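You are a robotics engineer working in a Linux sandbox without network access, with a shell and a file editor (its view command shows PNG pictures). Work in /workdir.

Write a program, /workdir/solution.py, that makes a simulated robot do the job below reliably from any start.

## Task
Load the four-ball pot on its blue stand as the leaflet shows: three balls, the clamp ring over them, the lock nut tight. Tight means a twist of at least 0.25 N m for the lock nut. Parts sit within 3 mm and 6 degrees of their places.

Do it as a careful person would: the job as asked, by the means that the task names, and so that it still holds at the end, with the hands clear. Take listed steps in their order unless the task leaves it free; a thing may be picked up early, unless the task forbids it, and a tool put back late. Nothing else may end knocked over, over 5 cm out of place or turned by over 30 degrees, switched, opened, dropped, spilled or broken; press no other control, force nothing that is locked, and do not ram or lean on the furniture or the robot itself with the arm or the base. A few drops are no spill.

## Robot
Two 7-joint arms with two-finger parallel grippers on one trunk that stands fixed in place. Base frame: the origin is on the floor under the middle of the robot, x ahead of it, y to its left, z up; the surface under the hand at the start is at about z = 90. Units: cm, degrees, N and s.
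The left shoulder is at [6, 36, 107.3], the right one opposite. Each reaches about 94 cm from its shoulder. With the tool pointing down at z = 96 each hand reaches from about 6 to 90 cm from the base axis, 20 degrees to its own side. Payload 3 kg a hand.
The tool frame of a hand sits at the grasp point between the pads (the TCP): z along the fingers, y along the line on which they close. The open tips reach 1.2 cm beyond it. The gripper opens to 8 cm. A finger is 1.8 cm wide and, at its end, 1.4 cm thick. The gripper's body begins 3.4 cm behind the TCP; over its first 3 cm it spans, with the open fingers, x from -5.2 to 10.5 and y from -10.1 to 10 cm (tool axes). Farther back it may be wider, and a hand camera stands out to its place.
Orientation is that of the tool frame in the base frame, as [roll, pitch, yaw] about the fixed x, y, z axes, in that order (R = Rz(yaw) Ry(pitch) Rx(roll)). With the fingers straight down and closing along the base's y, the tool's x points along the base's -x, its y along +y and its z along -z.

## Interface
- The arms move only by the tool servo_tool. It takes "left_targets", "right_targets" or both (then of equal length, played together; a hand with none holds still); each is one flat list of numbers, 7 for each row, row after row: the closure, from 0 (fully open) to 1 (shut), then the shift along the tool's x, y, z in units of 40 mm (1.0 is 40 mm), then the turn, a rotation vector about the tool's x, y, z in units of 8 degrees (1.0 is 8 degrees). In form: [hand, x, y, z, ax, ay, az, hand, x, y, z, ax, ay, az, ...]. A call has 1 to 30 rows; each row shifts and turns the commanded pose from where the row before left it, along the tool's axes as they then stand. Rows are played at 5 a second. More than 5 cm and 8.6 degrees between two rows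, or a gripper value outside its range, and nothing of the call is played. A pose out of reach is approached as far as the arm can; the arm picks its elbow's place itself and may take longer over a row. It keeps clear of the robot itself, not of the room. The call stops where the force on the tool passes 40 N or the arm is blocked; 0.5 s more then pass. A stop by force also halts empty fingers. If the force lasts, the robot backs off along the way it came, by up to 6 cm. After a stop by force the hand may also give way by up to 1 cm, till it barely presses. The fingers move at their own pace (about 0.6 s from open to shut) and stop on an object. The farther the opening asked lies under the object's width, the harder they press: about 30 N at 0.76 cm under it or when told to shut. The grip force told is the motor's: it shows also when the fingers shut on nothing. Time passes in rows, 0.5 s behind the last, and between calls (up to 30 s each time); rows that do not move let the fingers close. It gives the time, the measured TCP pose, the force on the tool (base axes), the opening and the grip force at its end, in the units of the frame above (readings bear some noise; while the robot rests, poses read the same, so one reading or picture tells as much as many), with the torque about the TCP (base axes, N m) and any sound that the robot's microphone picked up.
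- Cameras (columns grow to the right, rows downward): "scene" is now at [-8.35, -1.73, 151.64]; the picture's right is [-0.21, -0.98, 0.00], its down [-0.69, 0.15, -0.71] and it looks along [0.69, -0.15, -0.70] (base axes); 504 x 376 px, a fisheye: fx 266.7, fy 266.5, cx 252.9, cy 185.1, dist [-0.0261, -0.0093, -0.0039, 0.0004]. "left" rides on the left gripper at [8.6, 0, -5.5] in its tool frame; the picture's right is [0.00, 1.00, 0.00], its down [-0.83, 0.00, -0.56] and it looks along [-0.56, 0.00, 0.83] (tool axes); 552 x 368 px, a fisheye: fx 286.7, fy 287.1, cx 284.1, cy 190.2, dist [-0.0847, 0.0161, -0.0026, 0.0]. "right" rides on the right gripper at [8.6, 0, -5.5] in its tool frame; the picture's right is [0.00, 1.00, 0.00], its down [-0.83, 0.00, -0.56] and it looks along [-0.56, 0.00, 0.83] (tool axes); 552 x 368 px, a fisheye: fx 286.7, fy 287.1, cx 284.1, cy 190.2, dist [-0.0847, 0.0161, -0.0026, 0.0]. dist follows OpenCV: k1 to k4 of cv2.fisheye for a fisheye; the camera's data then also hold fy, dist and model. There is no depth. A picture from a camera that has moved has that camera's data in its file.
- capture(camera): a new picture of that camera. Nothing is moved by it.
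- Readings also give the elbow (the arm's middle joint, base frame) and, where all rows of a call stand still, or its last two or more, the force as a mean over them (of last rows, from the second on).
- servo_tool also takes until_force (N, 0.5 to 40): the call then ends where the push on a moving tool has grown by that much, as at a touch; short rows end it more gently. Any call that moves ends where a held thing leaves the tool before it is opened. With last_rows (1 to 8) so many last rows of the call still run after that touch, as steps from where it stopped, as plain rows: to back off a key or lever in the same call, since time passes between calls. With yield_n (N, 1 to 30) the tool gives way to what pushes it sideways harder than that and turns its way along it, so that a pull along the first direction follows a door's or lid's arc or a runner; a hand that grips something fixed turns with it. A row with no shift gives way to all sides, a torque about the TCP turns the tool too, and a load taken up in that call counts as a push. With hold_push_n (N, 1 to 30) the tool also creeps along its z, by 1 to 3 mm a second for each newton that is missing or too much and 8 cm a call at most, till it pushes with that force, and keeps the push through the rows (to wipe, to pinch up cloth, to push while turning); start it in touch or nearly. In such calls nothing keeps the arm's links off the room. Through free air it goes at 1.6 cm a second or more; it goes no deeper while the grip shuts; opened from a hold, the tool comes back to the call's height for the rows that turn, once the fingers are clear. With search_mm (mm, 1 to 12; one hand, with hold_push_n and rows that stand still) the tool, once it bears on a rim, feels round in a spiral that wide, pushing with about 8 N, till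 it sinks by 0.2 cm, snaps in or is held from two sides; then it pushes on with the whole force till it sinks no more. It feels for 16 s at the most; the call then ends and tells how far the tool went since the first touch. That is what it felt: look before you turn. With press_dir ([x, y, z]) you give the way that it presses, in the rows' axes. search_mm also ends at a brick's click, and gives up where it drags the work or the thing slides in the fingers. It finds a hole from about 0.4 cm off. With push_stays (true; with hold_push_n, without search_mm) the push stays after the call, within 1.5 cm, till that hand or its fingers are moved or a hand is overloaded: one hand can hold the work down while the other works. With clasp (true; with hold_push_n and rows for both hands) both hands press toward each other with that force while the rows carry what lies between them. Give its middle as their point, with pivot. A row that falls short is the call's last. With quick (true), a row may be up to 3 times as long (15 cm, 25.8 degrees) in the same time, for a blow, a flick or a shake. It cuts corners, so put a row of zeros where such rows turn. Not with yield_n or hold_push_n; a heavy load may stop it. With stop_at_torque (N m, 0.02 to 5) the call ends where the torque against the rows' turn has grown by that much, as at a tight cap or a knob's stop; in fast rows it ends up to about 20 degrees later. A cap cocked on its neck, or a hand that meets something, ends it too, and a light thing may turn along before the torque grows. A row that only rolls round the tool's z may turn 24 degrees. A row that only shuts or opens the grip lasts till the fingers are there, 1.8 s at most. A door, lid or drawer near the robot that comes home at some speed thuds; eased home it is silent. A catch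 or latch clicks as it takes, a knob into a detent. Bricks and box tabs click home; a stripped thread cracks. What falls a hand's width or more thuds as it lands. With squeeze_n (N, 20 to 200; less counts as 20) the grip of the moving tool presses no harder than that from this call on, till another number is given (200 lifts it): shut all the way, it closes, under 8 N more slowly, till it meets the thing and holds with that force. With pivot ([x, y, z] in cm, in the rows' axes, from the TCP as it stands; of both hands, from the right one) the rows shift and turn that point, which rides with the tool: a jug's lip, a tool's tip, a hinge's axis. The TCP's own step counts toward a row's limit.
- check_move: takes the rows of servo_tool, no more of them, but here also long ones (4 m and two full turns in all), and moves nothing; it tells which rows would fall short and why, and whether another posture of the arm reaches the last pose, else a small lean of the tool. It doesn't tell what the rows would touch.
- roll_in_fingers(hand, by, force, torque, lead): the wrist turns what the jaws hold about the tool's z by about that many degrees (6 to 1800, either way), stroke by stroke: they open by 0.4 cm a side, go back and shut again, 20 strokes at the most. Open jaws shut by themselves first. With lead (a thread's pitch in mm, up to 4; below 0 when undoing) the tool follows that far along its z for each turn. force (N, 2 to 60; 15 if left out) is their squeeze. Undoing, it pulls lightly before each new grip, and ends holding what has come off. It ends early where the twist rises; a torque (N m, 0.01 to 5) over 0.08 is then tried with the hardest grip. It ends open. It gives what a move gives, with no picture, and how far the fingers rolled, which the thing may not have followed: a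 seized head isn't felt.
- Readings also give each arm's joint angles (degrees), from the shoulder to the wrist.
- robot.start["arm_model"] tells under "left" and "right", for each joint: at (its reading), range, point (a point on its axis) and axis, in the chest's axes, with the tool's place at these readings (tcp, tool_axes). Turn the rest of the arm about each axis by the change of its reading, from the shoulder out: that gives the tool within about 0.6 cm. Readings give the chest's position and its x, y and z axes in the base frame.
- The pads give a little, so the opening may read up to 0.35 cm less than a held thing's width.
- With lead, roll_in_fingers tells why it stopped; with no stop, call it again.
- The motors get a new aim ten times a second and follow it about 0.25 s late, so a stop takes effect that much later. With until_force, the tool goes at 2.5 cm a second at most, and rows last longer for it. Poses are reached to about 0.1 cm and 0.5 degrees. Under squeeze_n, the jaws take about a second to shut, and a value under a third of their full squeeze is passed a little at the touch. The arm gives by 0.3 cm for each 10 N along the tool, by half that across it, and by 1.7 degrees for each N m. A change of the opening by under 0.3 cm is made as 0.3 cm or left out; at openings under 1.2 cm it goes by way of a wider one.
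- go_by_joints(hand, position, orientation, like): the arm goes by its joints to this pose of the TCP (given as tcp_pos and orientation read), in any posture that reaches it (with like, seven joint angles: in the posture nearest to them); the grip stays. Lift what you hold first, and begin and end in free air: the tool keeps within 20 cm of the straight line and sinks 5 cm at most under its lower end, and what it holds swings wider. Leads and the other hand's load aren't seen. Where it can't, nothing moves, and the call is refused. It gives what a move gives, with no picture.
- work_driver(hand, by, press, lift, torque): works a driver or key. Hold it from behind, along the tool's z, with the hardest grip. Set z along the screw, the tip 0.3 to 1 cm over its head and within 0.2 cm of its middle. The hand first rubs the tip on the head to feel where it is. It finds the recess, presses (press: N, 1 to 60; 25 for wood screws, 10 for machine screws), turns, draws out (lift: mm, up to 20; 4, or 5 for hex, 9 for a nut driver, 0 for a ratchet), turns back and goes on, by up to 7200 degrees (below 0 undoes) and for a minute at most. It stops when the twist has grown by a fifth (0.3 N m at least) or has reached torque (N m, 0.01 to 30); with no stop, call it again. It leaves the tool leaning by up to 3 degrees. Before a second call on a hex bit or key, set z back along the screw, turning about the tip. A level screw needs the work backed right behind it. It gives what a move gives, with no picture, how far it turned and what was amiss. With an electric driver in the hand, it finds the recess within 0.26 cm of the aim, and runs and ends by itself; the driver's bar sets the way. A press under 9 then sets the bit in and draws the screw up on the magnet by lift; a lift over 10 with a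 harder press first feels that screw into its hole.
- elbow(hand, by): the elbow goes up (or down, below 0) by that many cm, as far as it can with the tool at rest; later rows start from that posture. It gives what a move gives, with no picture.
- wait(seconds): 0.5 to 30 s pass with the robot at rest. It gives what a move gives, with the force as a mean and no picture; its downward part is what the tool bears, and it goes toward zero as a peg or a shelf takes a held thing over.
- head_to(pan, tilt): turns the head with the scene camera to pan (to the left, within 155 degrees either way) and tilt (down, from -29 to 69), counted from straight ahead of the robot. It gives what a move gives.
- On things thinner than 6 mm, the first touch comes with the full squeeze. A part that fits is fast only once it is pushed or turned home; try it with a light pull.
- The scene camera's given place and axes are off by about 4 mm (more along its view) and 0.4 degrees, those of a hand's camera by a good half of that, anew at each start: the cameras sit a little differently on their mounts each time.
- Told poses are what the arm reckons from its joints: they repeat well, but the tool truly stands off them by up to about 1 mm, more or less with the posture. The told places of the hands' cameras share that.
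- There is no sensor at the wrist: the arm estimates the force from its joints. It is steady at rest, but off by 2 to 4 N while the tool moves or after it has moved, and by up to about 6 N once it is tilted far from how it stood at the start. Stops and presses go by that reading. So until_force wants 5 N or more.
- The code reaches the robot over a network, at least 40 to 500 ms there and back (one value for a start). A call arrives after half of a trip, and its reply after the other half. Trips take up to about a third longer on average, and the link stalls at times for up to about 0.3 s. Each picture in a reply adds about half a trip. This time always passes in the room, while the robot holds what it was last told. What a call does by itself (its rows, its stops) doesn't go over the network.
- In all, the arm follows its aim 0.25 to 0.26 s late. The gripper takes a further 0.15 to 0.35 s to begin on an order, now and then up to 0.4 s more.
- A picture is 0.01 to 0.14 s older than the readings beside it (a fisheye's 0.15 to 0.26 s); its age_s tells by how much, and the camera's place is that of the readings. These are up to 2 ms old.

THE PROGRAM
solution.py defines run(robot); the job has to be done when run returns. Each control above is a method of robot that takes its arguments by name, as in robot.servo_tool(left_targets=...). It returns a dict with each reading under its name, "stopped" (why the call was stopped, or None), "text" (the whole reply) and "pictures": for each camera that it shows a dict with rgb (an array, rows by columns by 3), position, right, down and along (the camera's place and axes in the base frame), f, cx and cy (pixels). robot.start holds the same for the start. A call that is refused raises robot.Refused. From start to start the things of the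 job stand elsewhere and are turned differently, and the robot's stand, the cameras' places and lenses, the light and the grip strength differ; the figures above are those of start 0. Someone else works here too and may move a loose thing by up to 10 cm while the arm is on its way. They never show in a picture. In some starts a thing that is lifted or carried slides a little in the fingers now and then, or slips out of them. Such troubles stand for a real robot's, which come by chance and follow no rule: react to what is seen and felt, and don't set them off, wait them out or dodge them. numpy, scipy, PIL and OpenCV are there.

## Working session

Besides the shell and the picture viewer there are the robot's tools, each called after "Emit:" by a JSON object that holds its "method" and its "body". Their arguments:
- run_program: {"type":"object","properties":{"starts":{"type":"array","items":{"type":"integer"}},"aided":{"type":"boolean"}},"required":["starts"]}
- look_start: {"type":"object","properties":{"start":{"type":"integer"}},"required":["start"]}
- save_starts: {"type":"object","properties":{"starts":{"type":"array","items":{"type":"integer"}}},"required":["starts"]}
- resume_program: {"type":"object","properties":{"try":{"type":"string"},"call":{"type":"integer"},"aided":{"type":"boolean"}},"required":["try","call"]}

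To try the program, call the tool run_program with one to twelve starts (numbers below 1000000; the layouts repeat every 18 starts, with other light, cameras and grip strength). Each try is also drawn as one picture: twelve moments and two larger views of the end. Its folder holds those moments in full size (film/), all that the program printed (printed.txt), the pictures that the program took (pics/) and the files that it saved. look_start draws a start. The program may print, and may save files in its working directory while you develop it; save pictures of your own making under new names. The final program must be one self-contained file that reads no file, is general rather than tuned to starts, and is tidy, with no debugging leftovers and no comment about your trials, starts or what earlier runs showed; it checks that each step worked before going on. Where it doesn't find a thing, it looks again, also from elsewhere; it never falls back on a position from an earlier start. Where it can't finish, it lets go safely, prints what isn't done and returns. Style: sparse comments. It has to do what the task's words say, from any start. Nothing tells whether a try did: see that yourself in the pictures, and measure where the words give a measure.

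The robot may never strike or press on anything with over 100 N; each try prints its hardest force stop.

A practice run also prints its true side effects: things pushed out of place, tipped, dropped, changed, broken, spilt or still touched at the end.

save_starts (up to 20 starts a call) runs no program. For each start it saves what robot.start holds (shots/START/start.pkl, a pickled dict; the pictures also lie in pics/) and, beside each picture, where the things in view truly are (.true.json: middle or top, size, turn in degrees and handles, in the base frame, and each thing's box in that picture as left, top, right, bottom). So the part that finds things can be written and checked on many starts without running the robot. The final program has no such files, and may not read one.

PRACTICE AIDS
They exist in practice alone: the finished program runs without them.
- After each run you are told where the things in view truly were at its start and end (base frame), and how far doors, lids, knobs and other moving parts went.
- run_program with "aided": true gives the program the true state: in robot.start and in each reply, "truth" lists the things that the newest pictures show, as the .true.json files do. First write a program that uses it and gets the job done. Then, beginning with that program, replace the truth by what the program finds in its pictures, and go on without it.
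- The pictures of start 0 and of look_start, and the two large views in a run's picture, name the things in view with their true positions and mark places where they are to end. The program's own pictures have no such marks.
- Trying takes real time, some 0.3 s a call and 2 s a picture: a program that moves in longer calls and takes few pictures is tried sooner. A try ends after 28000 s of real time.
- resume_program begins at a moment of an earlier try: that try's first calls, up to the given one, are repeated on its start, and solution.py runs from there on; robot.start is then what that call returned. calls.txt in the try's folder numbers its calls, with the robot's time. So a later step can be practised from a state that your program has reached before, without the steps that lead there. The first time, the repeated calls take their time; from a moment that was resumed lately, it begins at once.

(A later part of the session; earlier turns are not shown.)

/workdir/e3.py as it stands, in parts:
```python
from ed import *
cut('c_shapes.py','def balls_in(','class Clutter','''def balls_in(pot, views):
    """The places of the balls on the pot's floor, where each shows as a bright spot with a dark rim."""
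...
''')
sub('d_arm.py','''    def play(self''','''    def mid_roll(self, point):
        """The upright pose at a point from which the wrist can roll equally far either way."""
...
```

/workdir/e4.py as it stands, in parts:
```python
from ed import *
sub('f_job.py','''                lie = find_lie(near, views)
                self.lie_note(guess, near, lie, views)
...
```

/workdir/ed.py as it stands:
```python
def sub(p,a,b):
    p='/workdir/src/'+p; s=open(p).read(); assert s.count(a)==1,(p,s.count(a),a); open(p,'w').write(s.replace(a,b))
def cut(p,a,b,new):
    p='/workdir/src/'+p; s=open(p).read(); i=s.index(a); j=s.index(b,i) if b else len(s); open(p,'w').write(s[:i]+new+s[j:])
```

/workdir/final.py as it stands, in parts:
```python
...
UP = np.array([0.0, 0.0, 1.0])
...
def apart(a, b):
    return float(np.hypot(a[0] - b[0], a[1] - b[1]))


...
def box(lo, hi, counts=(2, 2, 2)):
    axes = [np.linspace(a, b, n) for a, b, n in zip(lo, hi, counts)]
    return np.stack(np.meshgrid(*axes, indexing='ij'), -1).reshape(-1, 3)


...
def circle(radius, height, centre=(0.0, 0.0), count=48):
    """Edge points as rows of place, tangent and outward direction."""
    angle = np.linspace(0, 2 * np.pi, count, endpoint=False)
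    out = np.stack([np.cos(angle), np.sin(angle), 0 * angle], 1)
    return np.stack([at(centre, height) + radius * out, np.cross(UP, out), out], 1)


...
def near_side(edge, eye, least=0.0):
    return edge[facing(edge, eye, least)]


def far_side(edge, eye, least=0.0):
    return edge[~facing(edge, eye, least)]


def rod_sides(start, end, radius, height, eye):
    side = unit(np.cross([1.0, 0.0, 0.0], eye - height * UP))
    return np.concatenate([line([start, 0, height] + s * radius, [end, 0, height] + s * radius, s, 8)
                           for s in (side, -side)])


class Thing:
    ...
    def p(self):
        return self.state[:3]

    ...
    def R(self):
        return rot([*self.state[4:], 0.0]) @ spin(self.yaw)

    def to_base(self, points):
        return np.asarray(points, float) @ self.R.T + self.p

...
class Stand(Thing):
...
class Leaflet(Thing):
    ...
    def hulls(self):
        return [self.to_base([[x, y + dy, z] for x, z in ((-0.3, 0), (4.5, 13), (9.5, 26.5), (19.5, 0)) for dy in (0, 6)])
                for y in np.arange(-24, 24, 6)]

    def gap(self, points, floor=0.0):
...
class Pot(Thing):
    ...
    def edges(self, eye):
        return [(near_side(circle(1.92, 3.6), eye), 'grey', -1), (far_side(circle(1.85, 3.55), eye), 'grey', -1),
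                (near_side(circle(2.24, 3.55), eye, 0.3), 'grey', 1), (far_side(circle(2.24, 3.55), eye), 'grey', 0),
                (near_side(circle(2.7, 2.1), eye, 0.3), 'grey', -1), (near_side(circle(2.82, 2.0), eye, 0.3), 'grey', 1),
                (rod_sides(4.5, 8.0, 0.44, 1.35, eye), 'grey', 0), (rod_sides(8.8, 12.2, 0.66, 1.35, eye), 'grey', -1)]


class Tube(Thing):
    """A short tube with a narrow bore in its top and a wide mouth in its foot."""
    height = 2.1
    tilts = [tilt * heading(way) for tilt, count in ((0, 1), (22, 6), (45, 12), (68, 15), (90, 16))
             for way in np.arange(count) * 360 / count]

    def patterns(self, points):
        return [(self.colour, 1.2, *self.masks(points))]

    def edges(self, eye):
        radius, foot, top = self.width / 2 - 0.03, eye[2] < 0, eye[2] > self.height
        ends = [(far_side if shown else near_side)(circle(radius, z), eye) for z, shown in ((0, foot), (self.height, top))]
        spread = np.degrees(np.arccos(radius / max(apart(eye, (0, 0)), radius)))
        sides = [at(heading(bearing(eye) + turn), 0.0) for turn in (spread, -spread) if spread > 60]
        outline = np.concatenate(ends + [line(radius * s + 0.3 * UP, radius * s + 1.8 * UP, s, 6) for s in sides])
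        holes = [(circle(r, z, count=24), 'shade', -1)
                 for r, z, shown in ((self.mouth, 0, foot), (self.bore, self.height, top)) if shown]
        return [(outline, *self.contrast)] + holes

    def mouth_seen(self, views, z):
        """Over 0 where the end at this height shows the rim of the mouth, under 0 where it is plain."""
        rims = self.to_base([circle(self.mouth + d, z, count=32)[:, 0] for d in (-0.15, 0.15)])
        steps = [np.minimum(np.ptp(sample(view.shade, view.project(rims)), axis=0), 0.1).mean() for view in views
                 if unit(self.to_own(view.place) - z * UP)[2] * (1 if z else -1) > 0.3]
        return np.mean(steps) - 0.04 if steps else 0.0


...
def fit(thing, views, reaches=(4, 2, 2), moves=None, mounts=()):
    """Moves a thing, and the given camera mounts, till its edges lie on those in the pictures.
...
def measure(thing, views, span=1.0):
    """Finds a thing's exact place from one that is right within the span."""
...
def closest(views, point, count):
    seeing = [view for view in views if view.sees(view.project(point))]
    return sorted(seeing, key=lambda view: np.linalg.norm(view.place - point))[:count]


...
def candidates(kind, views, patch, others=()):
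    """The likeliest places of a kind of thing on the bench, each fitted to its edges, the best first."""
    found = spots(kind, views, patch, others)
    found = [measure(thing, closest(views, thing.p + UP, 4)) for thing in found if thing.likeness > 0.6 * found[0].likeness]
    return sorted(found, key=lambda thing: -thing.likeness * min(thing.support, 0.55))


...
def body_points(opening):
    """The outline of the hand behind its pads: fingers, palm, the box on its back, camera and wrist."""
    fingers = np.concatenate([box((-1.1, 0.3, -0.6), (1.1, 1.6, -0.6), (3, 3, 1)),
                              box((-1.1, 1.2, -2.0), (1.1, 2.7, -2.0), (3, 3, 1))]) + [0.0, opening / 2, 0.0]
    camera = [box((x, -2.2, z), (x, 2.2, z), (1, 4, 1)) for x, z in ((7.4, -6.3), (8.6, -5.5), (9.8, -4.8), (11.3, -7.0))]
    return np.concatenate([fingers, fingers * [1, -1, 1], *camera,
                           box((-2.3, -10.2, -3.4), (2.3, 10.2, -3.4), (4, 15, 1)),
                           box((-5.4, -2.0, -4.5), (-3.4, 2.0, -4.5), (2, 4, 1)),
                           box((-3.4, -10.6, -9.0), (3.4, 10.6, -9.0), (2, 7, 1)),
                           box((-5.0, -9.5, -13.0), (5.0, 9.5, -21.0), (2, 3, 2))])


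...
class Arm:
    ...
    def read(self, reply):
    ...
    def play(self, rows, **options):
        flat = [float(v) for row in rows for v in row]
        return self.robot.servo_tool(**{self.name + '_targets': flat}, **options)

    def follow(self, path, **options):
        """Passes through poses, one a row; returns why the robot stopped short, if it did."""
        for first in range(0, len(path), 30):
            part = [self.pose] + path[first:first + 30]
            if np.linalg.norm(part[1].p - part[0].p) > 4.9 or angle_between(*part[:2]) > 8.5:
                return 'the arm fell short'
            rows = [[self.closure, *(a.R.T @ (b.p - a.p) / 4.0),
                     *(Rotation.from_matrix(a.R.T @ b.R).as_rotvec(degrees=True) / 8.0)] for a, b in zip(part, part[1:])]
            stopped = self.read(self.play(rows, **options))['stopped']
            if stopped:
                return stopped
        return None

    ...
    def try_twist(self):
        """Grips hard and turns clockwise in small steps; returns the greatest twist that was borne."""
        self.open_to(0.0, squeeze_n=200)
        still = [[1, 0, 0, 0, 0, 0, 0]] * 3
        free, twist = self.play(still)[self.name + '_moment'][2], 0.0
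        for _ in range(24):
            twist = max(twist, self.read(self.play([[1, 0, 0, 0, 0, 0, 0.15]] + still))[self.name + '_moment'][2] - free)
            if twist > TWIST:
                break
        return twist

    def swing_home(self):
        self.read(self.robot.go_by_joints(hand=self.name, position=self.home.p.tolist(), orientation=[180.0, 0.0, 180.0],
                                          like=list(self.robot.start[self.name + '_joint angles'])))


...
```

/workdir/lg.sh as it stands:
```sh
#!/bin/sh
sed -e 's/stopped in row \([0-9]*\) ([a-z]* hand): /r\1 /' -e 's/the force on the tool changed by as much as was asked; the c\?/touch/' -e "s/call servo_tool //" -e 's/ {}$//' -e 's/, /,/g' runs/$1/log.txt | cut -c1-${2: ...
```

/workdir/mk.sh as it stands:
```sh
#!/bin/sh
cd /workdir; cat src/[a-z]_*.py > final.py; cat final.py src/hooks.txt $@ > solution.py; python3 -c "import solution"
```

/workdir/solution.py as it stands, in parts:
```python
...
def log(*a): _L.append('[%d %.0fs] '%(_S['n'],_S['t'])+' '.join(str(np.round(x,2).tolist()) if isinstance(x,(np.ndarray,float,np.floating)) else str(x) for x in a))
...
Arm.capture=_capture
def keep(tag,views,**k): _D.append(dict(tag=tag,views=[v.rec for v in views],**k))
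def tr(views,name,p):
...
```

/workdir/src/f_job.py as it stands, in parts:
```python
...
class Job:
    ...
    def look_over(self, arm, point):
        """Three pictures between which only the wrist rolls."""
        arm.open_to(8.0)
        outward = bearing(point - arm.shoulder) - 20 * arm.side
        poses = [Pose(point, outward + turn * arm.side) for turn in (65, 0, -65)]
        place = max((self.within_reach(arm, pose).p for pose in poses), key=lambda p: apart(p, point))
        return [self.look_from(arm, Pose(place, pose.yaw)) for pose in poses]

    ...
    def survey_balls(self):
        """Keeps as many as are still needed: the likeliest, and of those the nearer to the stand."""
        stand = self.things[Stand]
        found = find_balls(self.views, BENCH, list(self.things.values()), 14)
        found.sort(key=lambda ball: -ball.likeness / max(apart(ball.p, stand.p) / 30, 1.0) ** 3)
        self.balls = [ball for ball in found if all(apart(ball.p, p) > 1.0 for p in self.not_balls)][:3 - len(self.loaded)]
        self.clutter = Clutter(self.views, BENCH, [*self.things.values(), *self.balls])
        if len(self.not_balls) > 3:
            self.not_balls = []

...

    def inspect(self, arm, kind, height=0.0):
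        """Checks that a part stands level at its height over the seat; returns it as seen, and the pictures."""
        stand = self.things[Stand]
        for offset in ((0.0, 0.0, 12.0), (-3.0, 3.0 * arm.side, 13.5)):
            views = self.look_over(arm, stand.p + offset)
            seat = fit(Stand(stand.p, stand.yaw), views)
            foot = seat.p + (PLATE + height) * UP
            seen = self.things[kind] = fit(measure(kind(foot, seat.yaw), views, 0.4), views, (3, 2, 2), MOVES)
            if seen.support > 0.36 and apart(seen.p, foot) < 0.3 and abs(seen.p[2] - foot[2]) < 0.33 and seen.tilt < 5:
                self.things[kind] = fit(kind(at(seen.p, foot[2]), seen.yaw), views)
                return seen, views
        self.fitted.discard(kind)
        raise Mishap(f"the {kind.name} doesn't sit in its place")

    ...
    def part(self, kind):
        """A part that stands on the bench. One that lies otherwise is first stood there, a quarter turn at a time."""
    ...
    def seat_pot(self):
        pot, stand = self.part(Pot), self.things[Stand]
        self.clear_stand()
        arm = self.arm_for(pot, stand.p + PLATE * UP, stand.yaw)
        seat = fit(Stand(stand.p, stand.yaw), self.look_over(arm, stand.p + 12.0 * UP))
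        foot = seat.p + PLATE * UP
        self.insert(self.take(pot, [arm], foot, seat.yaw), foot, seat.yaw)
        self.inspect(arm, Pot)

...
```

```bash
cd /workdir && cat > e5.py <<'EOF'
from ed import *
cut('f_job.py','    def inspect(self','            foot = seat.p','''    def look_at_seat(self, arm, offset=12.0 * UP):
        """The stand as this arm sees it in its present posture, and the pictures, calibrated afresh."""
        stand, mount = self.things[Stand], arm.mount.copy()
        views = self.look_over(arm, stand.p + offset)
        for view in views:
            view.mount = mount
        return fit(Stand(stand.p, stand.yaw), views, (6, 3, 2), mounts=[mount]), views

    def inspect(self, arm, kind, height=0.0):
        """Checks that a part stands level at its height over the seat; returns it as seen, and the pictures."""
        for offset in ((0.0, 0.0, 12.0), (-3.0, 3.0 * arm.side, 13.5)):
            seat, views = self.look_at_seat(arm, offset)
''')
sub('f_job.py',"        seat = fit(Stand(stand.p, stand.yaw), self.look_over(arm, stand.p + 12.0 * UP))\n","        seat, _ = self.look_at_seat(arm)\n")
sub('f_job.py','''        self.balls = [ball for ball in found if all(apart(ball.p, p) > 1.0 for p in self.not_balls)][:3 - len(self.loaded)]
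''','''        found = [ball for ball in found if all(apart(ball.p, place) > 1.0 for place in self.not_balls)]
        self.balls = found[:3 - len(self.loaded)]
''')
sub('c_shapes.py','''        return [self.to_base([[x, y + dy, z] for x, z in ((-0.3, 0), (4.5, 13), (9.5, 26.5), (19.5, 0)) for dy in (0, 6)])
                for y in np.arange(-24, 24, 6)]
''','''        profile = ((-0.3, 0), (4.5, 13), (9.5, 26.5), (19.5, 0))
        return [self.to_base([[x, y + dy, z] for x, z in profile for dy in (0, 6)]) for y in np.arange(-24, 24, 6)]
''')
cut('c_shapes.py',"        return [(near_side(circle(1.92, 3.6)","class Tube",'''        rim = circle(2.24, 3.55)
        return [(near_side(circle(1.92, 3.6), eye), 'grey', -1), (far_side(circle(1.85, 3.55), eye), 'grey', -1),
                (near_side(rim, eye, 0.3), 'grey', 1), (far_side(rim, eye), 'grey', 0),
                (near_side(circle(2.7, 2.1), eye, 0.3), 'grey', -1),
                (near_side(circle(2.82, 2.0), eye, 0.3), 'grey', 1),
                (rod_sides(4.5, 8.0, 0.44, 1.35, eye), 'grey', 0), (rod_sides(8.8, 12.2, 0.66, 1.35, eye), 'grey', -1)]


''')
sub('c_shapes.py','''        ends = [(far_side if shown else near_side)(circle(radius, z), eye) for z, shown in ((0, foot), (self.height, top))]
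''','''        ends = [(far_side if shown else near_side)(circle(radius, z), eye)
                for z, shown in ((0, foot), (self.height, top))]
''')
sub('c_shapes.py','''    found = [measure(thing, closest(views, thing.p + UP, 4)) for thing in found if thing.likeness > 0.6 * found[0].likeness]
''','''    found = [measure(thing, closest(views, thing.p + UP, 4))
             for thing in found if thing.likeness > 0.6 * found[0].likeness]
''')
sub('d_arm.py','''    camera = [box((x, -2.2, z), (x, 2.2, z), (1, 4, 1)) for x, z in ((7.4, -6.3), (8.6, -5.5), (9.8, -4.8), (11.3, -7.0))]
''','''    camera = [box((x, -2.2, z), (x, 2.2, z), (1, 4, 1))
              for x, z in ((7.4, -6.3), (8.6, -5.5), (9.8, -4.8), (11.3, -7.0))]
''')
sub('d_arm.py','''            rows = [[self.closure, *(a.R.T @ (b.p - a.p) / 4.0),
                     *(Rotation.from_matrix(a.R.T @ b.R).as_rotvec(degrees=True) / 8.0)] for a, b in zip(part, part[1:])]
''','''            rows = [[self.closure, *(a.R.T @ (b.p - a.p) / 4.0),
                     *(Rotation.from_matrix(a.R.T @ b.R).as_rotvec(degrees=True) / 8.0)]
                    for a, b in zip(part, part[1:])]
''')
sub('d_arm.py','''            twist = max(twist, self.read(self.play([[1, 0, 0, 0, 0, 0, 0.15]] + still))[self.name + '_moment'][2] - free)
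''','''            reply = self.read(self.play([[1, 0, 0, 0, 0, 0, 0.15]] + still))
            twist = max(twist, reply[self.name + '_moment'][2] - free)
''')
sub('d_arm.py','''        self.read(self.robot.go_by_joints(hand=self.name, position=self.home.p.tolist(), orientation=[180.0, 0.0, 180.0],
                                          like=list(self.robot.start[self.name + '_joint angles'])))
''','''        posture = [float(angle) for angle in self.robot.start[self.name + '_joint angles']]
        self.read(self.robot.go_by_joints(hand=self.name, position=self.home.p.tolist(),
                                          orientation=[180.0, 0.0, 180.0], like=posture))
''')
s=open('src/c_shapes.py').read().rstrip('\n')+'\n\n\n'; open('src/c_shapes.py','w').write(s)
sub('hooks.txt',"def keep(tag,views,**k): _D.append(dict(tag=tag,views=[v.rec for v in views],**k))","def keep(tag,views,**k): _D.append(dict(tag=tag,views=[dict(v.rec,mount=v.mount.copy()) for v in views],**k))")
EOF
python3 e5.py; ./mk.sh;  awk 'length>120{print FILENAME":"FNR": "length}' final.py
cat > st.sh <<'EOF'
#!/bin/sh
# summary of a batch
cd /workdir
for d in runs/$1_*; do
 echo "$(basename $d) ringtries $(awk '/took clamp/{f=1} /let go clamp/{f=0} f&&/\] descend/{n++} END{print n}' $d/log.txt) nuttries $(awk '/took lock/{f=1} /let go lock/{f=0} f&&/\] descend/{n++} END{print n}' $d/log.txt) pottries $(awk '/took pot/{f=1} /let go pot/{f=0} f&&/\] descend/{n++} END{print n}' $d/log.txt) minsup $(grep '\] seen' $d/log.txt | sed 's/.*sup \([0-9.]*\).*/\1/' | sort | head -1) looks $(grep -c '\] seen' $d/log.txt) counts $(grep 'balls in' $d/log.txt | awk '{n=gsub(/\[/,"["); printf "%d",n-2}') rolled $(grep -o "rolled': [-0-9]*" $d/log.txt | cut -d' ' -f2 | tr '\n' ' ') lim $(grep -c 'near limit' $d/log.txt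) snd $(grep -c '  sound' $d/log.txt)"
done
EOF
chmod +x st.sh; ./st.sh 028
```

```text
028_start100 ringtries 1 nuttries 1 pottries 1 minsup 0.58 looks 8 counts 3333 rolled 720 447  lim 0 snd 0
028_start101 ringtries 1 nuttries 1 pottries 1 minsup 0.52 looks 8 counts 3333 rolled 720 415  lim 0 snd 0
028_start102 ringtries 1 nuttries 1 pottries 1 minsup 0.53 looks 9 counts 3333 rolled 720 405  lim 0 snd 0
028_start103 ringtries 3 nuttries 1 pottries 1 minsup 0.53 looks 9 counts 33333 rolled 720 458  lim 0 snd 0
028_start104 ringtries 1 nuttries 1 pottries 1 minsup 0.61 looks 8 counts 3333 rolled 720 437  lim 0 snd 0
028_start105 ringtries 1 nuttries 1 pottries 1 minsup 0.54 looks 8 counts 3333 rolled 720 385  lim 0 snd 0
028_start106 ringtries 1 nuttries 1 pottries 1 minsup 0.59 looks 8 counts 3333 rolled 720 406  lim 0 snd 0
028_start107 ringtries 2 nuttries 1 pottries 1 minsup 0.38 looks 8 counts 3333 rolled 720 386  lim 0 snd 0
028_start108 ringtries  nuttries  pottries 1 minsup 0.51 looks 9 counts 33333333 rolled  lim 0 snd 0
028_start109 ringtries 3 nuttries 1 pottries 1 minsup 0.52 looks 8 counts 3333 rolled 720 394  lim 0 snd 0
028_start110 ringtries 5 nuttries 1 pottries 1 minsup 0.51 looks 10 counts 333333 rolled 720 395  lim 0 snd 0
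028_start111 ringtries 1 nuttries 1 pottries 1 minsup 0.61 looks 8 counts 3333 rolled 720 447  lim 0 snd 0
```

Emit:
{"method": "run_program", "body": {"starts": [108,112,113,114,115,116,117,118,119,120,121,122], "aided": true}}

```text
start 108: the program ran to its end; ended at 422 s after 208 calls; force stops 0; side effects: none; picture: runs/030_start108/film.png
truly, at the start (base frame, cm): ball pot middle [54.4, -27.5, 91.8], turned -13.0 degrees; test ball middle [77.6, 9.0, 90.6], turned 80.0 degrees; test ball middle [73.1, 0.7, 90.6], turned 94.0 degrees; test ball middle [50.0, -17.4, 90.6], turned -1.0 degrees; clamp ring middle [65.9, 12.8, 91.0], turned 10.0 degrees; lock nut middle [50.7, -8.0, 91.0], turned 78.0 degrees; ball rest middle [59.0, 13.0, 91.0], turned -90.0 degrees; filter funnel middle [66.8, -49.5, 93.7], turned -90.0 degrees; yellow membrane cassette middle [57.6, -51.5, 90.5], turned -90.0 degrees; filter funnel middle [66.4, -57.0, 93.7], turned -90.0 degrees
truly, at the end (base frame, cm): ball pot middle [65.0, -10.9, 93.0], turned -91.0 degrees; clamp ring middle [65.1, -6.0, 94.7], turned 9.0 degrees; lock nut middle [65.1, -6.1, 95.2], turned 60.0 degrees; computer mouse middle [43.0, 62.8, 91.9], turned -95.0 degrees; yellow membrane cassette middle [57.6, -51.5, 90.5], turned -90.0 degrees; blue membrane cassette middle [57.0, -58.0, 90.5], turned -90.0 degrees; filter funnel middle [66.8, -49.5, 93.7], turned -90.0 degrees; red membrane cassette middle [58.2, -64.5, 90.5], turned -90.0 degrees; filter funnel middle [66.4, -57.0, 93.7], turned -90.0 degrees; filter funnel middle [66.0, -64.5, 93.7], turned -90.0 degrees
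The lock nut bears 0.61 N m.
Done.

start 112: the program ran to its end; ended at 645 s after 316 calls; force stops 0; side effects: none; picture: runs/030_start112/film.png
truly, at the start (base frame, cm): ball pot middle [71.9, -18.3, 91.8], turned -121.0 degrees; test ball middle [67.8, 25.4, 90.6], turned -96.0 degrees; test ball middle [72.8, 15.4, 90.6], turned -27.0 degrees; test ball middle [84.6, 4.1, 90.6], turned -57.0 degrees; clamp ring middle [78.7, -1.9, 91.0], turned -128.0 degrees; lock nut middle [59.1, -4.6, 91.0], turned 45.0 degrees; filter funnel middle [71.8, -34.5, 93.7], turned -90.0 degrees; yellow membrane cassette middle [62.6, -36.5, 90.5], turned -90.0 degrees; filter funnel middle [71.4, -42.0, 93.7], turned -90.0 degrees; blue membrane cassette middle [62.0, -43.0, 90.5], turned -90.0 degrees; ball rest middle [71.7, 29.5, 91.0], turned -96.0 degrees; filter funnel middle [71.0, -49.5, 93.7], turned -90.0 degrees; red membrane cassette middle [63.2, -49.5, 90.5], turned -90.0 degrees; four-ball pot leaflet middle [97.8, -0.5, 103.3], turned -91.0 degrees
truly, at the end (base frame, cm): ball pot middle [70.0, 4.1, 93.0], turned -91.0 degrees; test ball middle [70.1, 8.2, 93.8], turned -12.0 degrees; clamp ring middle [70.1, 9.0, 94.7], turned -131.0 degrees; lock nut middle [70.1, 9.0, 95.2], turned 29.0 degrees; blue membrane cassette middle [62.0, -43.0, 90.5], turned -90.0 degrees; yellow membrane cassette middle [62.6, -36.5, 90.5], turned -90.0 degrees; red membrane cassette middle [63.2, -49.5, 90.5], turned -90.0 degrees; filter funnel middle [71.0, -49.5, 93.7], turned -90.0 degrees; filter funnel middle [71.4, -42.0, 93.7], turned -90.0 degrees; filter funnel middle [71.8, -34.5, 93.7], turned -90.0 degrees; computer mouse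 middle [48.0, 77.8, 91.9], turned -95.0 degrees
While seating the pot: the pot is no longer where it was seen.
The lock nut bears 0.64 N m.
Done.

start 113: the program ran to its end; ended at 450 s after 214 calls; force stops 0; side effects: none; picture: runs/030_start113/film.png
truly, at the start (base frame, cm): ball pot middle [70.1, -21.6, 91.8], turned 37.0 degrees; test ball middle [69.3, 21.3, 90.6], turned -171.0 degrees; test ball middle [49.7, 17.2, 90.6], turned 54.0 degrees; test ball middle [53.2, 4.2, 90.6], turned -76.0 degrees; clamp ring middle [69.6, 12.7, 91.0], turned 90.0 degrees; lock nut middle [51.6, -26.3, 91.0], turned 167.0 degrees; ball rest middle [59.0, 18.0, 91.0], turned -90.0 degrees; filter funnel middle [66.8, -44.5, 93.7], turned -90.0 degrees; yellow membrane cassette middle [57.6, -46.5, 90.5], turned -90.0 degrees; filter funnel middle [66.4, -52.0, 93.7], turned -90.0 degrees; blue membrane cassette middle [57.0, -53.0, 90.5], turned -90.0 degrees; filter funnel middle [66.0, -59.5, 93.7], turned -90.0 degrees; red membrane cassette middle [58.2, -59.5, 90.5], turned -90.0 degrees
truly, at the end (base frame, cm): ball pot middle [65.0, -5.8, 93.0], turned -91.0 degrees; test ball middle [65.0, -1.7, 93.8], turned -14.0 degrees; clamp ring middle [65.1, -0.9, 94.7], turned 89.0 degrees; lock nut middle [65.1, -1.0, 95.2], turned 147.0 degrees; yellow membrane cassette middle [57.6, -46.5, 90.5], turned -90.0 degrees; blue membrane cassette middle [57.0, -53.0, 90.5], turned -90.0 degrees; computer mouse middle [43.0, 67.8, 91.9], turned -95.0 degrees; red membrane cassette middle [58.2, -59.5, 90.5], turned -90.0 degrees; filter funnel middle [66.8, -44.5, 93.7], turned -90.0 degrees; filter funnel middle [66.4, -52.0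, 93.7], turned -90.0 degrees; filter funnel middle [66.0, -59.5, 93.7], turned -90.0 degrees; ball rest middle [59.0, 18.0, 91.0], turned -90.0 degrees
The lock nut bears 0.61 N m.
Done.

start 114: the program ran to its end; ended at 645 s after 282 calls; force stops 0; side effects: none; picture: runs/030_start114/film.png
truly, at the start (base frame, cm): ball pot middle [58.4, -26.8, 91.8], turned -159.0 degrees; test ball middle [84.0, 10.0, 90.6], turned -63.0 degrees; test ball middle [68.9, -21.7, 90.6], turned 11.0 degrees; test ball middle [69.3, -4.7, 90.6], turned -54.0 degrees; clamp ring middle [66.7, 21.9, 91.0], turned 78.0 degrees; lock nut middle [72.5, -37.7, 91.0], turned -152.0 degrees; ball rest middle [69.0, 8.0, 91.0], turned -90.0 degrees; yellow membrane cassette middle [67.6, -56.5, 90.5], turned -90.0 degrees; filter funnel middle [76.8, -54.5, 93.7], turned -90.0 degrees; blue membrane cassette middle [67.0, -63.0, 90.5], turned -90.0 degrees; four-ball pot leaflet middle [102.0, -2.4, 103.3], turned -93.0 degrees; filter funnel middle [76.4, -62.0, 93.7], turned -90.0 degrees
truly, at the end (base frame, cm): ball pot middle [75.0, -15.9, 93.0], turned -91.0 degrees; clamp ring middle [75.1, -11.0, 94.7], turned 74.0 degrees; lock nut middle [75.1, -11.0, 95.2], turned -164.0 degrees; computer mouse middle [53.0, 57.8, 91.9], turned -95.0 degrees; yellow membrane cassette middle [67.6, -56.5, 90.5], turned -90.0 degrees; blue membrane cassette middle [67.0, -63.0, 90.5], turned -90.0 degrees
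While setting the lock nut on: the lock nut is no longer where it was seen.
The lock nut bears 0.59 N m.
Done.

start 115: the program ran to its end; ended at 460 s after 211 calls; force stops 0; side effects: none; picture: runs/030_start115/film.png
truly, at the start (base frame, cm): ball pot middle [42.9, 2.6, 91.8], turned -101.0 degrees; test ball middle [76.3, 18.8, 90.6], turned -104.0 degrees; test ball middle [66.8, 22.1, 90.6], turned -129.0 degrees; test ball middle [67.5, 35.1, 90.6], turned -39.0 degrees; clamp ring middle [73.4, 30.5, 91.0], turned -55.0 degrees; lock nut middle [75.1, 11.1, 91.0], turned -174.0 degrees; ball rest middle [59.0, 33.0, 91.0], turned -90.0 degrees; filter funnel middle [66.8, -29.5, 93.7], turned -90.0 degrees; yellow membrane cassette middle [57.6, -31.5, 90.5], turned -90.0 degrees; filter funnel middle [66.4, -37.0, 93.7], turned -90.0 degrees; four-ball pot leaflet middle [92.5, 23.9, 103.3], turned -95.0 degrees; blue membrane cassette middle [57.0, -38.0, 90.5], turned -90.0 degrees
truly, at the end (base frame, cm): ball pot middle [65.0, 9.1, 93.0], turned -91.0 degrees; test ball middle [64.5, 13.5, 93.8], turned -139.0 degrees; clamp ring middle [65.1, 14.0, 94.7], turned -56.0 degrees; lock nut middle [65.1, 14.0, 95.2], turned 166.0 degrees; blue membrane cassette middle [57.0, -38.0, 90.5], turned -90.0 degrees; red membrane cassette middle [58.2, -44.5, 90.5], turned -90.0 degrees; yellow membrane cassette middle [57.6, -31.5, 90.5], turned -90.0 degrees; ball rest middle [59.0, 33.0, 91.0], turned -90.0 degrees; filter funnel middle [66.0, -44.5, 93.7], turned -90.0 degrees; filter funnel middle [66.4, -37.0, 93.7], turned -90.0 degrees; filter funnel middle [66.8, -29.5, 93.7], turned -90.0 degrees; filter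 manifold middle [66.0, -67.0, 93.7], turned -90.0 degrees
The lock nut bears 0.57 N m.
Done.

start 116: the program ran to its end; ended at 497 s after 251 calls; force stops 0; side effects: none; picture: runs/030_start116/film.png
truly, at the start (base frame, cm): ball pot middle [50.8, -19.3, 91.8], turned -176.0 degrees; test ball middle [58.2, 22.4, 90.6], turned 28.0 degrees; test ball middle [61.3, 29.0, 90.6], turned 40.0 degrees; test ball middle [67.2, -1.4, 90.6], turned 163.0 degrees; clamp ring middle [67.1, 13.8, 91.0], turned -65.0 degrees; lock nut middle [62.9, -28.1, 91.0], turned 7.0 degrees; ball rest middle [54.0, 18.0, 91.0], turned -90.0 degrees; filter funnel middle [61.8, -44.5, 93.7], turned -90.0 degrees; yellow membrane cassette middle [52.6, -46.5, 90.5], turned -90.0 degrees; four-ball pot leaflet middle [86.3, 6.1, 103.3], turned -91.0 degrees; filter funnel middle [61.4, -52.0, 93.7], turned -90.0 degrees
truly, at the end (base frame, cm): ball pot middle [60.0, -5.9, 93.0], turned -91.0 degrees; clamp ring middle [60.1, -1.0, 94.7], turned -72.0 degrees; lock nut middle [60.1, -1.0, 95.2], turned -5.0 degrees; yellow membrane cassette middle [52.6, -46.5, 90.5], turned -90.0 degrees; blue membrane cassette middle [52.0, -53.0, 90.5], turned -90.0 degrees; filter funnel middle [61.8, -44.5, 93.7], turned -90.0 degrees; filter funnel middle [61.4, -52.0, 93.7], turned -90.0 degrees; red membrane cassette middle [53.2, -59.5, 90.5], turned -90.0 degrees; computer mouse middle [38.0, 67.8, 91.9], turned -95.0 degrees; filter funnel middle [61.0, -59.5, 93.7], turned -90.0 degrees; ball rest middle [54.0, 18.0, 91.0], turned -90.0 degrees
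While setting the lock nut on: the lock nut is no longer where it was seen.
The lock nut bears 0.73 N m.
Done.

start 117: the program ran to its end; ended at 630 s after 314 calls; force stops 0; side effects: none; picture: runs/030_start117/film.png
truly, at the start (base frame, cm): ball pot middle [52.6, -26.5, 91.8], turned 82.0 degrees; test ball middle [69.1, -4.7, 91.8], turned 52.0 degrees; test ball middle [65.9, -14.8, 91.8], turned 170.0 degrees; test ball middle [77.2, -18.4, 90.6], turned -88.0 degrees; clamp ring middle [66.6, 22.1, 91.0], turned 172.0 degrees; lock nut middle [82.0, -37.6, 91.0], turned -3.0 degrees; ball rest middle [59.0, 13.0, 91.0], turned -90.0 degrees; filter funnel middle [66.8, -49.5, 93.7], turned -90.0 degrees; yellow membrane cassette middle [57.6, -51.5, 90.5], turned -90.0 degrees; filter funnel middle [66.4, -57.0, 93.7], turned -90.0 degrees; blue membrane cassette middle [57.0, -58.0, 90.5], turned -90.0 degrees; filter funnel middle [66.0, -64.5, 93.7], turned -90.0 degrees; red membrane cassette middle [58.2, -64.5, 90.5], turned -90.0 degrees; four-ball pot leaflet middle [90.7, -6.9, 103.3], turned -94.0 degrees
truly, at the end (base frame, cm): ball pot middle [65.0, -10.8, 93.0], turned -91.0 degrees; clamp ring middle [65.1, -6.0, 94.7], turned 169.0 degrees; lock nut middle [65.1, -6.0, 95.2], turned -19.0 degrees; computer mouse middle [43.0, 62.8, 91.9], turned -95.0 degrees; yellow membrane cassette middle [57.6, -51.5, 90.5], turned -90.0 degrees; blue membrane cassette middle [57.0, -58.0, 90.5], turned -90.0 degrees; filter funnel middle [66.8, -49.5, 93.7], turned -90.0 degrees; red membrane cassette middle [58.2, -64.5, 90.5], turned -90.0 degrees; filter funnel middle [66.4, -57.0, 93.7], turned -90.0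 degrees; filter funnel middle [66.0, -64.5, 93.7], turned -90.0 degrees
While loading the balls: no ball is found that can be taken.
While loading the balls: the ball has slipped out of the fingers.
The lock nut bears 0.72 N m.
Done.

start 118: the program ran to its end; ended at 440 s after 209 calls; force stops 0; side effects: none; picture: runs/030_start118/film.png
truly, at the start (base frame, cm): ball pot middle [45.1, -10.9, 91.8], turned -156.0 degrees; test ball middle [67.5, 13.5, 90.6], turned -58.0 degrees; test ball middle [47.0, 12.4, 90.6], turned -145.0 degrees; test ball middle [71.4, -2.0, 90.6], turned 36.0 degrees; clamp ring middle [42.1, 3.2, 91.0], turned 93.0 degrees; lock nut middle [70.2, 7.3, 91.0], turned -75.0 degrees; filter funnel middle [61.8, -39.5, 93.7], turned -90.0 degrees; ball rest middle [54.0, 23.0, 91.0], turned -90.0 degrees; yellow membrane cassette middle [52.6, -41.5, 90.5], turned -90.0 degrees; filter funnel middle [61.4, -47.0, 93.7], turned -90.0 degrees; blue membrane cassette middle [52.0, -48.0, 90.5], turned -90.0 degrees; filter funnel middle [61.0, -54.5, 93.7], turned -90.0 degrees; four-ball pot leaflet middle [87.5, 9.7, 103.3], turned -94.0 degrees; red membrane cassette middle [53.2, -54.5, 90.5], turned -90.0 degrees
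truly, at the end (base frame, cm): ball pot middle [60.0, -0.9, 93.0], turned -91.0 degrees; test ball middle [60.7, 3.4, 93.8], turned 24.0 degrees; test ball middle [59.4, 3.6, 93.8], turned -21.0 degrees; clamp ring middle [60.1, 3.9, 94.7], turned 87.0 degrees; lock nut middle [60.1, 4.0, 95.2], turned -91.0 degrees; blue membrane cassette middle [52.0, -48.0, 90.5], turned -90.0 degrees; yellow membrane cassette middle [52.6, -41.5, 90.5], turned -90.0 degrees; red membrane cassette middle [53.2, -54.5, 90.5], turned -90.0 degrees; filter funnel middle [61.4, -47.0, 93.7], turned -90.0 degrees; filter funnel middle [61.8, -39.5, 93.7], turned -90.0 degrees; filter funnel middle [61.0, -54.5, 93.7], turned -90.0 degrees; ball rest middle [54.0, 23.0, 91.0], turned -90.0 degrees; computer mouse middle [38.0, 72.8, 91.9], turned -95.0 degrees
The lock nut bears 0.68 N m.
Done.

start 119: the program ran to its end; ended at 521 s after 218 calls; force stops 0; side effects: none; picture: runs/030_start119/film.png
truly, at the start (base frame, cm): ball pot middle [53.7, -19.2, 91.8], turned -62.0 degrees; test ball middle [67.0, 26.5, 90.6], turned -55.0 degrees; test ball middle [73.1, 3.8, 90.6], turned 97.0 degrees; test ball middle [55.8, 15.4, 90.6], turned -46.0 degrees; clamp ring middle [71.0, 13.0, 91.0], turned 111.0 degrees; lock nut middle [44.9, 0.5, 91.0], turned -41.0 degrees; ball rest middle [54.0, 23.0, 91.0], turned -90.0 degrees; filter funnel middle [61.8, -39.5, 93.7], turned -90.0 degrees; filter funnel middle [61.4, -47.0, 93.7], turned -90.0 degrees; yellow membrane cassette middle [52.6, -41.5, 90.5], turned -90.0 degrees; four-ball pot leaflet middle [90.9, 0.3, 103.3], turned -100.0 degrees; blue membrane cassette middle [52.0, -48.0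, 90.5], turned -90.0 degrees; filter funnel middle [61.0, -54.5, 93.7], turned -90.0 degrees
truly, at the end (base frame, cm): ball pot middle [60.0, -0.9, 93.0], turned -91.0 degrees; test ball middle [60.2, 3.2, 93.8], turned -150.0 degrees; clamp ring middle [60.1, 4.0, 94.7], turned 111.0 degrees; lock nut middle [60.1, 4.0, 95.2], turned -60.0 degrees; blue membrane cassette middle [52.0, -48.0, 90.5], turned -90.0 degrees; yellow membrane cassette middle [52.6, -41.5, 90.5], turned -90.0 degrees; red membrane cassette middle [53.2, -54.5, 90.5], turned -90.0 degrees; filter funnel middle [61.4, -47.0, 93.7], turned -90.0 degrees; filter funnel middle [61.8, -39.5, 93.7], turned -90.0 degrees; filter funnel middle [61.0, -54.5, 93.7], turned -90.0 degrees; ball rest middle [54.0, 23.0, 91.0], turned -90.0 degrees; computer mouse middle [38.0, 72.8, 91.9], turned -95.0 degrees
The lock nut bears 0.59 N m.
Done.

start 120: the program ran to its end; ended at 473 s after 212 calls; force stops 0; side effects: none; picture: runs/030_start120/film.png
truly, at the start (base frame, cm): ball pot middle [48.0, -15.6, 91.8], turned -27.0 degrees; test ball middle [60.0, 32.8, 90.6], turned -107.0 degrees; test ball middle [68.4, -4.2, 91.8], turned -79.0 degrees; clamp ring middle [74.6, -7.9, 91.0], turned -39.0 degrees; lock nut middle [71.4, -20.7, 91.0], turned 174.0 degrees; ball rest middle [59.0, 23.0, 91.0], turned -90.0 degrees; filter funnel middle [66.8, -39.5, 93.7], turned -90.0 degrees; yellow membrane cassette middle [57.6, -41.5, 90.5], turned -90.0 degrees; filter funnel middle [66.4, -47.0, 93.7], turned -90.0 degrees; blue membrane cassette middle [57.0, -48.0, 90.5], turned -90.0 degrees; filter funnel middle [66.0, -54.5, 93.7], turned -90.0 degrees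; red membrane cassette middle [58.2, -54.5, 90.5], turned -90.0 degrees
truly, at the end (base frame, cm): ball pot middle [65.0, -0.9, 93.0], turned -91.0 degrees; test ball middle [64.4, 3.5, 93.8], turned -116.0 degrees; clamp ring middle [65.0, 3.9, 94.7], turned -40.0 degrees; lock nut middle [65.1, 3.9, 95.2], turned 158.0 degrees; blue membrane cassette middle [57.0, -48.0, 90.5], turned -90.0 degrees; yellow membrane cassette middle [57.6, -41.5, 90.5], turned -90.0 degrees; red membrane cassette middle [58.2, -54.5, 90.5], turned -90.0 degrees; filter funnel middle [66.4, -47.0, 93.7], turned -90.0 degrees; filter funnel middle [66.8, -39.5, 93.7], turned -90.0 degrees; filter funnel middle [66.0, -54.5, 93.7], turned -90.0 degrees; computer mouse middle [43.0, 72.8, 91.9], turned -95.0 degrees; ball rest middle [59.0, 23.0, 91.0], turned -90.0 degrees
The lock nut bears 0.76 N m.
Done.

start 121: the program ran to its end; ended at 565 s after 252 calls; force stops 0; side effects: none; picture: runs/030_start121/film.png
truly, at the start (base frame, cm): ball pot middle [70.7, -27.2, 91.8], turned 3.0 degrees; test ball middle [54.4, 17.6, 90.6], turned -49.0 degrees; test ball middle [69.0, -4.4, 91.8], turned 171.0 degrees; test ball middle [68.8, -7.9, 91.8], turned 63.0 degrees; clamp ring middle [74.9, 26.3, 91.0], turned 8.0 degrees; lock nut middle [55.8, -9.8, 91.0], turned 119.0 degrees; ball rest middle [64.0, 13.0, 91.0], turned -90.0 degrees
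truly, at the end (base frame, cm): ball pot middle [70.0, -10.9, 93.0], turned -91.0 degrees; clamp ring middle [70.1, -6.0, 94.7], turned 6.0 degrees; lock nut middle [70.1, -6.0, 95.2], turned 101.0 degrees; computer mouse middle [48.0, 62.8, 91.9], turned -95.0 degrees; yellow membrane cassette middle [62.6, -51.5, 90.5], turned -90.0 degrees; blue membrane cassette middle [62.0, -58.0, 90.5], turned -90.0 degrees; filter funnel middle [71.8, -49.5, 93.7], turned -90.0 degrees; red membrane cassette middle [63.2, -64.5, 90.5], turned -90.0 degrees; filter funnel middle [71.4, -57.0, 93.7], turned -90.0 degrees
The lock nut bears 0.56 N m.
Done.

start 122: the program ran to its end; ended at 629 s after 311 calls; force stops 0; side effects: none; picture: runs/030_start122/film.png
truly, at the start (base frame, cm): ball pot middle [52.2, -35.2, 91.8], turned -95.0 degrees; test ball middle [49.3, -0.4, 90.6], turned -80.0 degrees; test ball middle [60.3, 28.6, 90.6], turned -179.0 degrees; test ball middle [46.6, -11.8, 90.6], turned -50.0 degrees; clamp ring middle [51.2, 1.5, 91.0], turned -94.0 degrees; lock nut middle [67.1, -18.3, 91.0], turned 14.0 degrees; ball rest middle [54.0, 18.0, 91.0], turned -90.0 degrees; filter funnel middle [61.8, -44.5, 93.7], turned -90.0 degrees; yellow membrane cassette middle [52.6, -46.5, 90.5], turned -90.0 degrees; filter funnel middle [61.4, -52.0, 93.7], turned -90.0 degrees
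truly, at the end (base frame, cm): ball pot middle [60.0, -5.8, 93.0], turned -91.0 degrees; clamp ring middle [60.1, -1.0, 94.7], turned -94.0 degrees; lock nut middle [60.1, -1.0, 95.2], turned -5.0 degrees; yellow membrane cassette middle [52.6, -46.5, 90.5], turned -90.0 degrees; blue membrane cassette middle [52.0, -53.0, 90.5], turned -90.0 degrees; filter funnel middle [61.8, -44.5, 93.7], turned -90.0 degrees; filter funnel middle [61.4, -52.0, 93.7], turned -90.0 degrees; red membrane cassette middle [53.2, -59.5, 90.5], turned -90.0 degrees; computer mouse middle [38.0, 67.8, 91.9], turned -95.0 degrees; filter funnel middle [61.0, -59.5, 93.7], turned -90.0 degrees; ball rest middle [54.0, 18.0, 91.0], turned -90.0 degrees
While setting the lock nut on: the lock nut doesn't sit in its place.
The lock nut bears 0.67 N m.
Done.
```

```bash
cd /workdir && sed -i 's/n-2}/n-2}/' st.sh && ./st.sh 030 | cut -c5-; ./lg.sh 030_start117 200 | grep -E "ball|PRINT" | grep -v "balls in" | sed -e "s/\['.*pot([^)]*)',//" -e "s/ t0 s0.00//g" -e "s/sup 0.0 //" | cut -c1-170 | head -22;  ./lg.sh 030_start122 170 | grep -A22 "took lock" | head -26 | grep -v survey
```

```text
start108 ringtries 1 nuttries 1 pottries 1 minsup 0.55 looks 8 counts 1233 rolled 720 386  lim 0 snd 0
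start112 ringtries 7 nuttries 1 pottries 2 minsup 0.57 looks 8 counts 1233 rolled 720 448  lim 0 snd 0
start113 ringtries 3 nuttries 1 pottries 1 minsup 0.54 looks 8 counts 1233 rolled 720 385  lim 0 snd 0
start114 ringtries 2 nuttries 1 pottries 1 minsup 0.57 looks 9 counts 1233 rolled 720 385  lim 0 snd 0
start115 ringtries 3 nuttries 1 pottries 1 minsup 0.59 looks 8 counts 1233 rolled 720 389  lim 0 snd 0
start116 ringtries 1 nuttries 1 pottries 1 minsup 0.54 looks 9 counts 1233 rolled 720 386  lim 0 snd 0
start117 ringtries 3 nuttries 1 pottries 1 minsup 0.54 looks 9 counts 12233 rolled 720 422  lim 0 snd 0
start118 ringtries 1 nuttries 1 pottries 1 minsup 0.53 looks 8 counts 1233 rolled 720 395  lim 0 snd 0
start119 ringtries 3 nuttries 1 pottries 1 minsup 0.61 looks 8 counts 1233 rolled 720 381  lim 0 snd 0
start120 ringtries 1 nuttries 1 pottries 1 minsup 0.51 looks 8 counts 1233 rolled 720 397  lim 0 snd 0
start121 ringtries 1 nuttries 1 pottries 1 minsup 0.56 looks 8 counts 1233 rolled 720 386  lim 0 snd 0
start122 ringtries 3 nuttries 3 pottries 3 minsup 0.61 looks 11 counts 1233 rolled 720 397  lim 0 snd 0
[36 53s] survey {'thorough': False} 'ball(69.0,
[42 73s] confirm ball [65.75,-14.75,91.2,0.0] -> [65.77,-14.97,91.2,0.0] TRUE [65.9,-14.8,91.8] yaw 170.0 tilt 62 z [90.8,92.9]
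[47 81s] took ball right [65.79,-15.0,92.46] yaw 105.1 lean [-0.03,0.1] op 1.16 offset [-0.03,-0.0,0.63]
[49 87s] let go ball [65.8,-15.05,91.19,0.0,0.0,0.0] yaw 105.1
[88 159s] confirm ball [77.0,-18.5,90.0,0.0] -> [77.26,-18.56,90.0,0.0] TRUE [77.2,-18.4,90.6] yaw -88.0 tilt 0 z [90.0,91.3]
[93 168s] took ball right [77.22,-18.54,91.47] yaw 0.08 lean [-0.29,-7.8] op 1.12 offset [0.07,0.0,0.83]
[95 173s] let go ball [64.31,-6.07,94.77,0.0,0.0,0.0] yaw 0.0
[110 205s] confirm ball [69.0,-4.75,91.2,0.0] -> [68.94,-4.65,91.2,0.0] TRUE [69.1,-4.7,91.8] yaw 52.0 tilt 0 z [91.2,92.5]
[115 213s] took ball left [69.15,-4.56,92.77] yaw -164.98 lean [2.39,-7.75] op 1.12 offset [-0.36,-0.0,0.89]
[117 218s] let go ball [65.51,-6.8,94.67,0.0,0.0,0.0] yaw -104.7
[126 232s] PRINT While loading the balls: no ball is found that can be taken.
[155 276s] survey {'thorough': False} 'nut(82.1,-37.6,90.0 t0 s0.57 l0.87)','rest(59.1,13.0,90.0 t0 s0.86 l0.43)','ring(66.8,22.1,90.0 t0 s0.66 l0.90)','ball(67.2
[160 287s] confirm ball [67.25,-15.0,91.2,0.0] -> [66.87,-14.9,91.2,0.0] TRUE [67.0,-14.9,91.8] yaw 41.0 tilt 86 z [91.0,92.7]
[165 297s] took ball right [67.73,-14.85,92.78] yaw 0.36 lean [-0.43,24.0] op 1.12 offset [0.4,-0.0,1.21]
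[167 301s] PRINT While loading the balls: the ball has slipped out of the fingers.
[312 625s] PRINT The lock nut bears 0.72 N m.
[314 630s] PRINT Done.
[190 341s] took lock nut right [67.26,-18.2,91.59] yaw 15.1 lean [0.22,-0.04] op 5.58 offset [-0.05,-0.0,1.59]
[193 350s]   {'until_force': 6.0} stopped: r15 touch[59.81,-1.17,96.37] F [1.1,-0.9,-1.5] M [0.08,-0.09,0.13] op 5.58
[193 350s] descend [59.91,-1.07,95.99] left 0.38 xy err [-0.1,-0.1]
[193 350s] let go lock nut [59.86,-1.15,94.78,0.0,-0.0,0.0] yaw 15.1
[202 362s] seen lock nut d [-0.15,-0.17,-0.37] [-86.87,8.82,-8.21] sup 0.76 TRUE-own [-0.08,0.06,0.04] yaw 14.0 tilt 12
[209 374s] seen lock nut d [-0.23,-0.15,-0.34] [-83.05,9.15,-8.32] sup 0.73 TRUE-own [-0.01,0.05,0.01] yaw 14.0 tilt 12
[209 374s] PRINT While setting the lock nut on: the lock nut doesn't sit in its place.
[237 418s] lie lock nut near [59.5,-1.5,95.8] -> [59.66,-1.35,95.5] yaw 1 tilt 12 sup 0.76 TRUE-own [-0.06,0.05,0.0] yaw 14.0 tilt 12
[242 427s] confirm lock nut [59.82,-1.2,94.47,1.41] -> [59.86,-1.11,94.47,1.41] sup 0.54 TRUE [59.6,-1.3,95.5] yaw 14.0 tilt 12 z [93.7,97.3]
[246 431s] confirm lock nut [59.86,-1.11,94.47,1.41] -> [59.89,-1.08,94.47,1.41] sup 0.77 TRUE [59.6,-1.3,95.5] yaw 14.0 tilt 12 z [93.7,97.3]
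[247 434s] descend [59.62,-1.34,96.03] left -0.0 xy err [0.02,0.07]
[249 436s] took lock nut right [59.64,-1.28,96.03] yaw 37.46 lean [8.47,-8.63] op 5.58 offset [-0.0,-0.01,1.6]
[251 443s]   {'until_force': 6.0} stopped: r13 touch[46.49,-1.98,91.59] F [-0.5,-1.2,-2.1] M [0.19,-0.2,0.16] op 5.58
[251 443s] descend [46.44,-2.01,91.0] left 0.59 xy err [0.05,0.03]
[251 443s] let go lock nut [46.49,-1.97,89.99,1.39,-0.02,0.11] yaw 37.4
[260 457s] lie lock nut near [46.5,-2.2,91.6] -> [46.36,-2.01,91.14] yaw -1 tilt 0 sup 0.81 TRUE-own [0.04,0.01,-0.14] yaw 15.0 tilt 0
[267 471s] seen clamp ring d [-0.07,0.09,0.04] [-98.18,0.64,0.09] sup 0.62 TRUE-own [-0.02,0.05,-0.09] yaw -94.0 tilt 0
[272 478s] confirm lock nut [46.37,-2.01,90.0,-0.61] -> [46.44,-1.98,90.0,-0.61] sup 0.84 TRUE [46.4,-2.0,91.0] yaw 15.0 tilt 0 z [90.0,92.1]
[276 481s] confirm lock nut [46.44,-1.98,90.0,-0.61] -> [46.46,-1.92,90.0,-0.61] sup 0.84 TRUE [46.4,-2.0,91.0] yaw 15.0 tilt 0 z [90.0,92.1]
[277 484s] descend [46.44,-1.98,91.6] left -0.07 xy err [0.07,0.04]
[279 486s] took lock nut right [46.5,-1.92,91.53] yaw 37.7 lean [0.14,-0.02] op 5.58 offset [0.0,-0.0,1.53]
[282 494s]   {'until_force': 6.0} stopped: r15 touch[60.02,-0.98,96.48] F [2.4,-1.9,-2.3] M [0.32,0.06,0.1] op 5.58
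[282 494s] descend [59.87,-1.05,95.93] left 0.55 xy err [0.15,0.07]
[282 494s] let go lock nut [60.02,-0.99,94.95,-0.61,-0.28,0.04] yaw 37.7
[291 507s] seen lock nut d [-0.11,-0.02,0.02] [-80.72,0.17,0.4] sup 0.78 TRUE-own [0.01,0.05,-0.07] yaw 13.0 tilt 0
```

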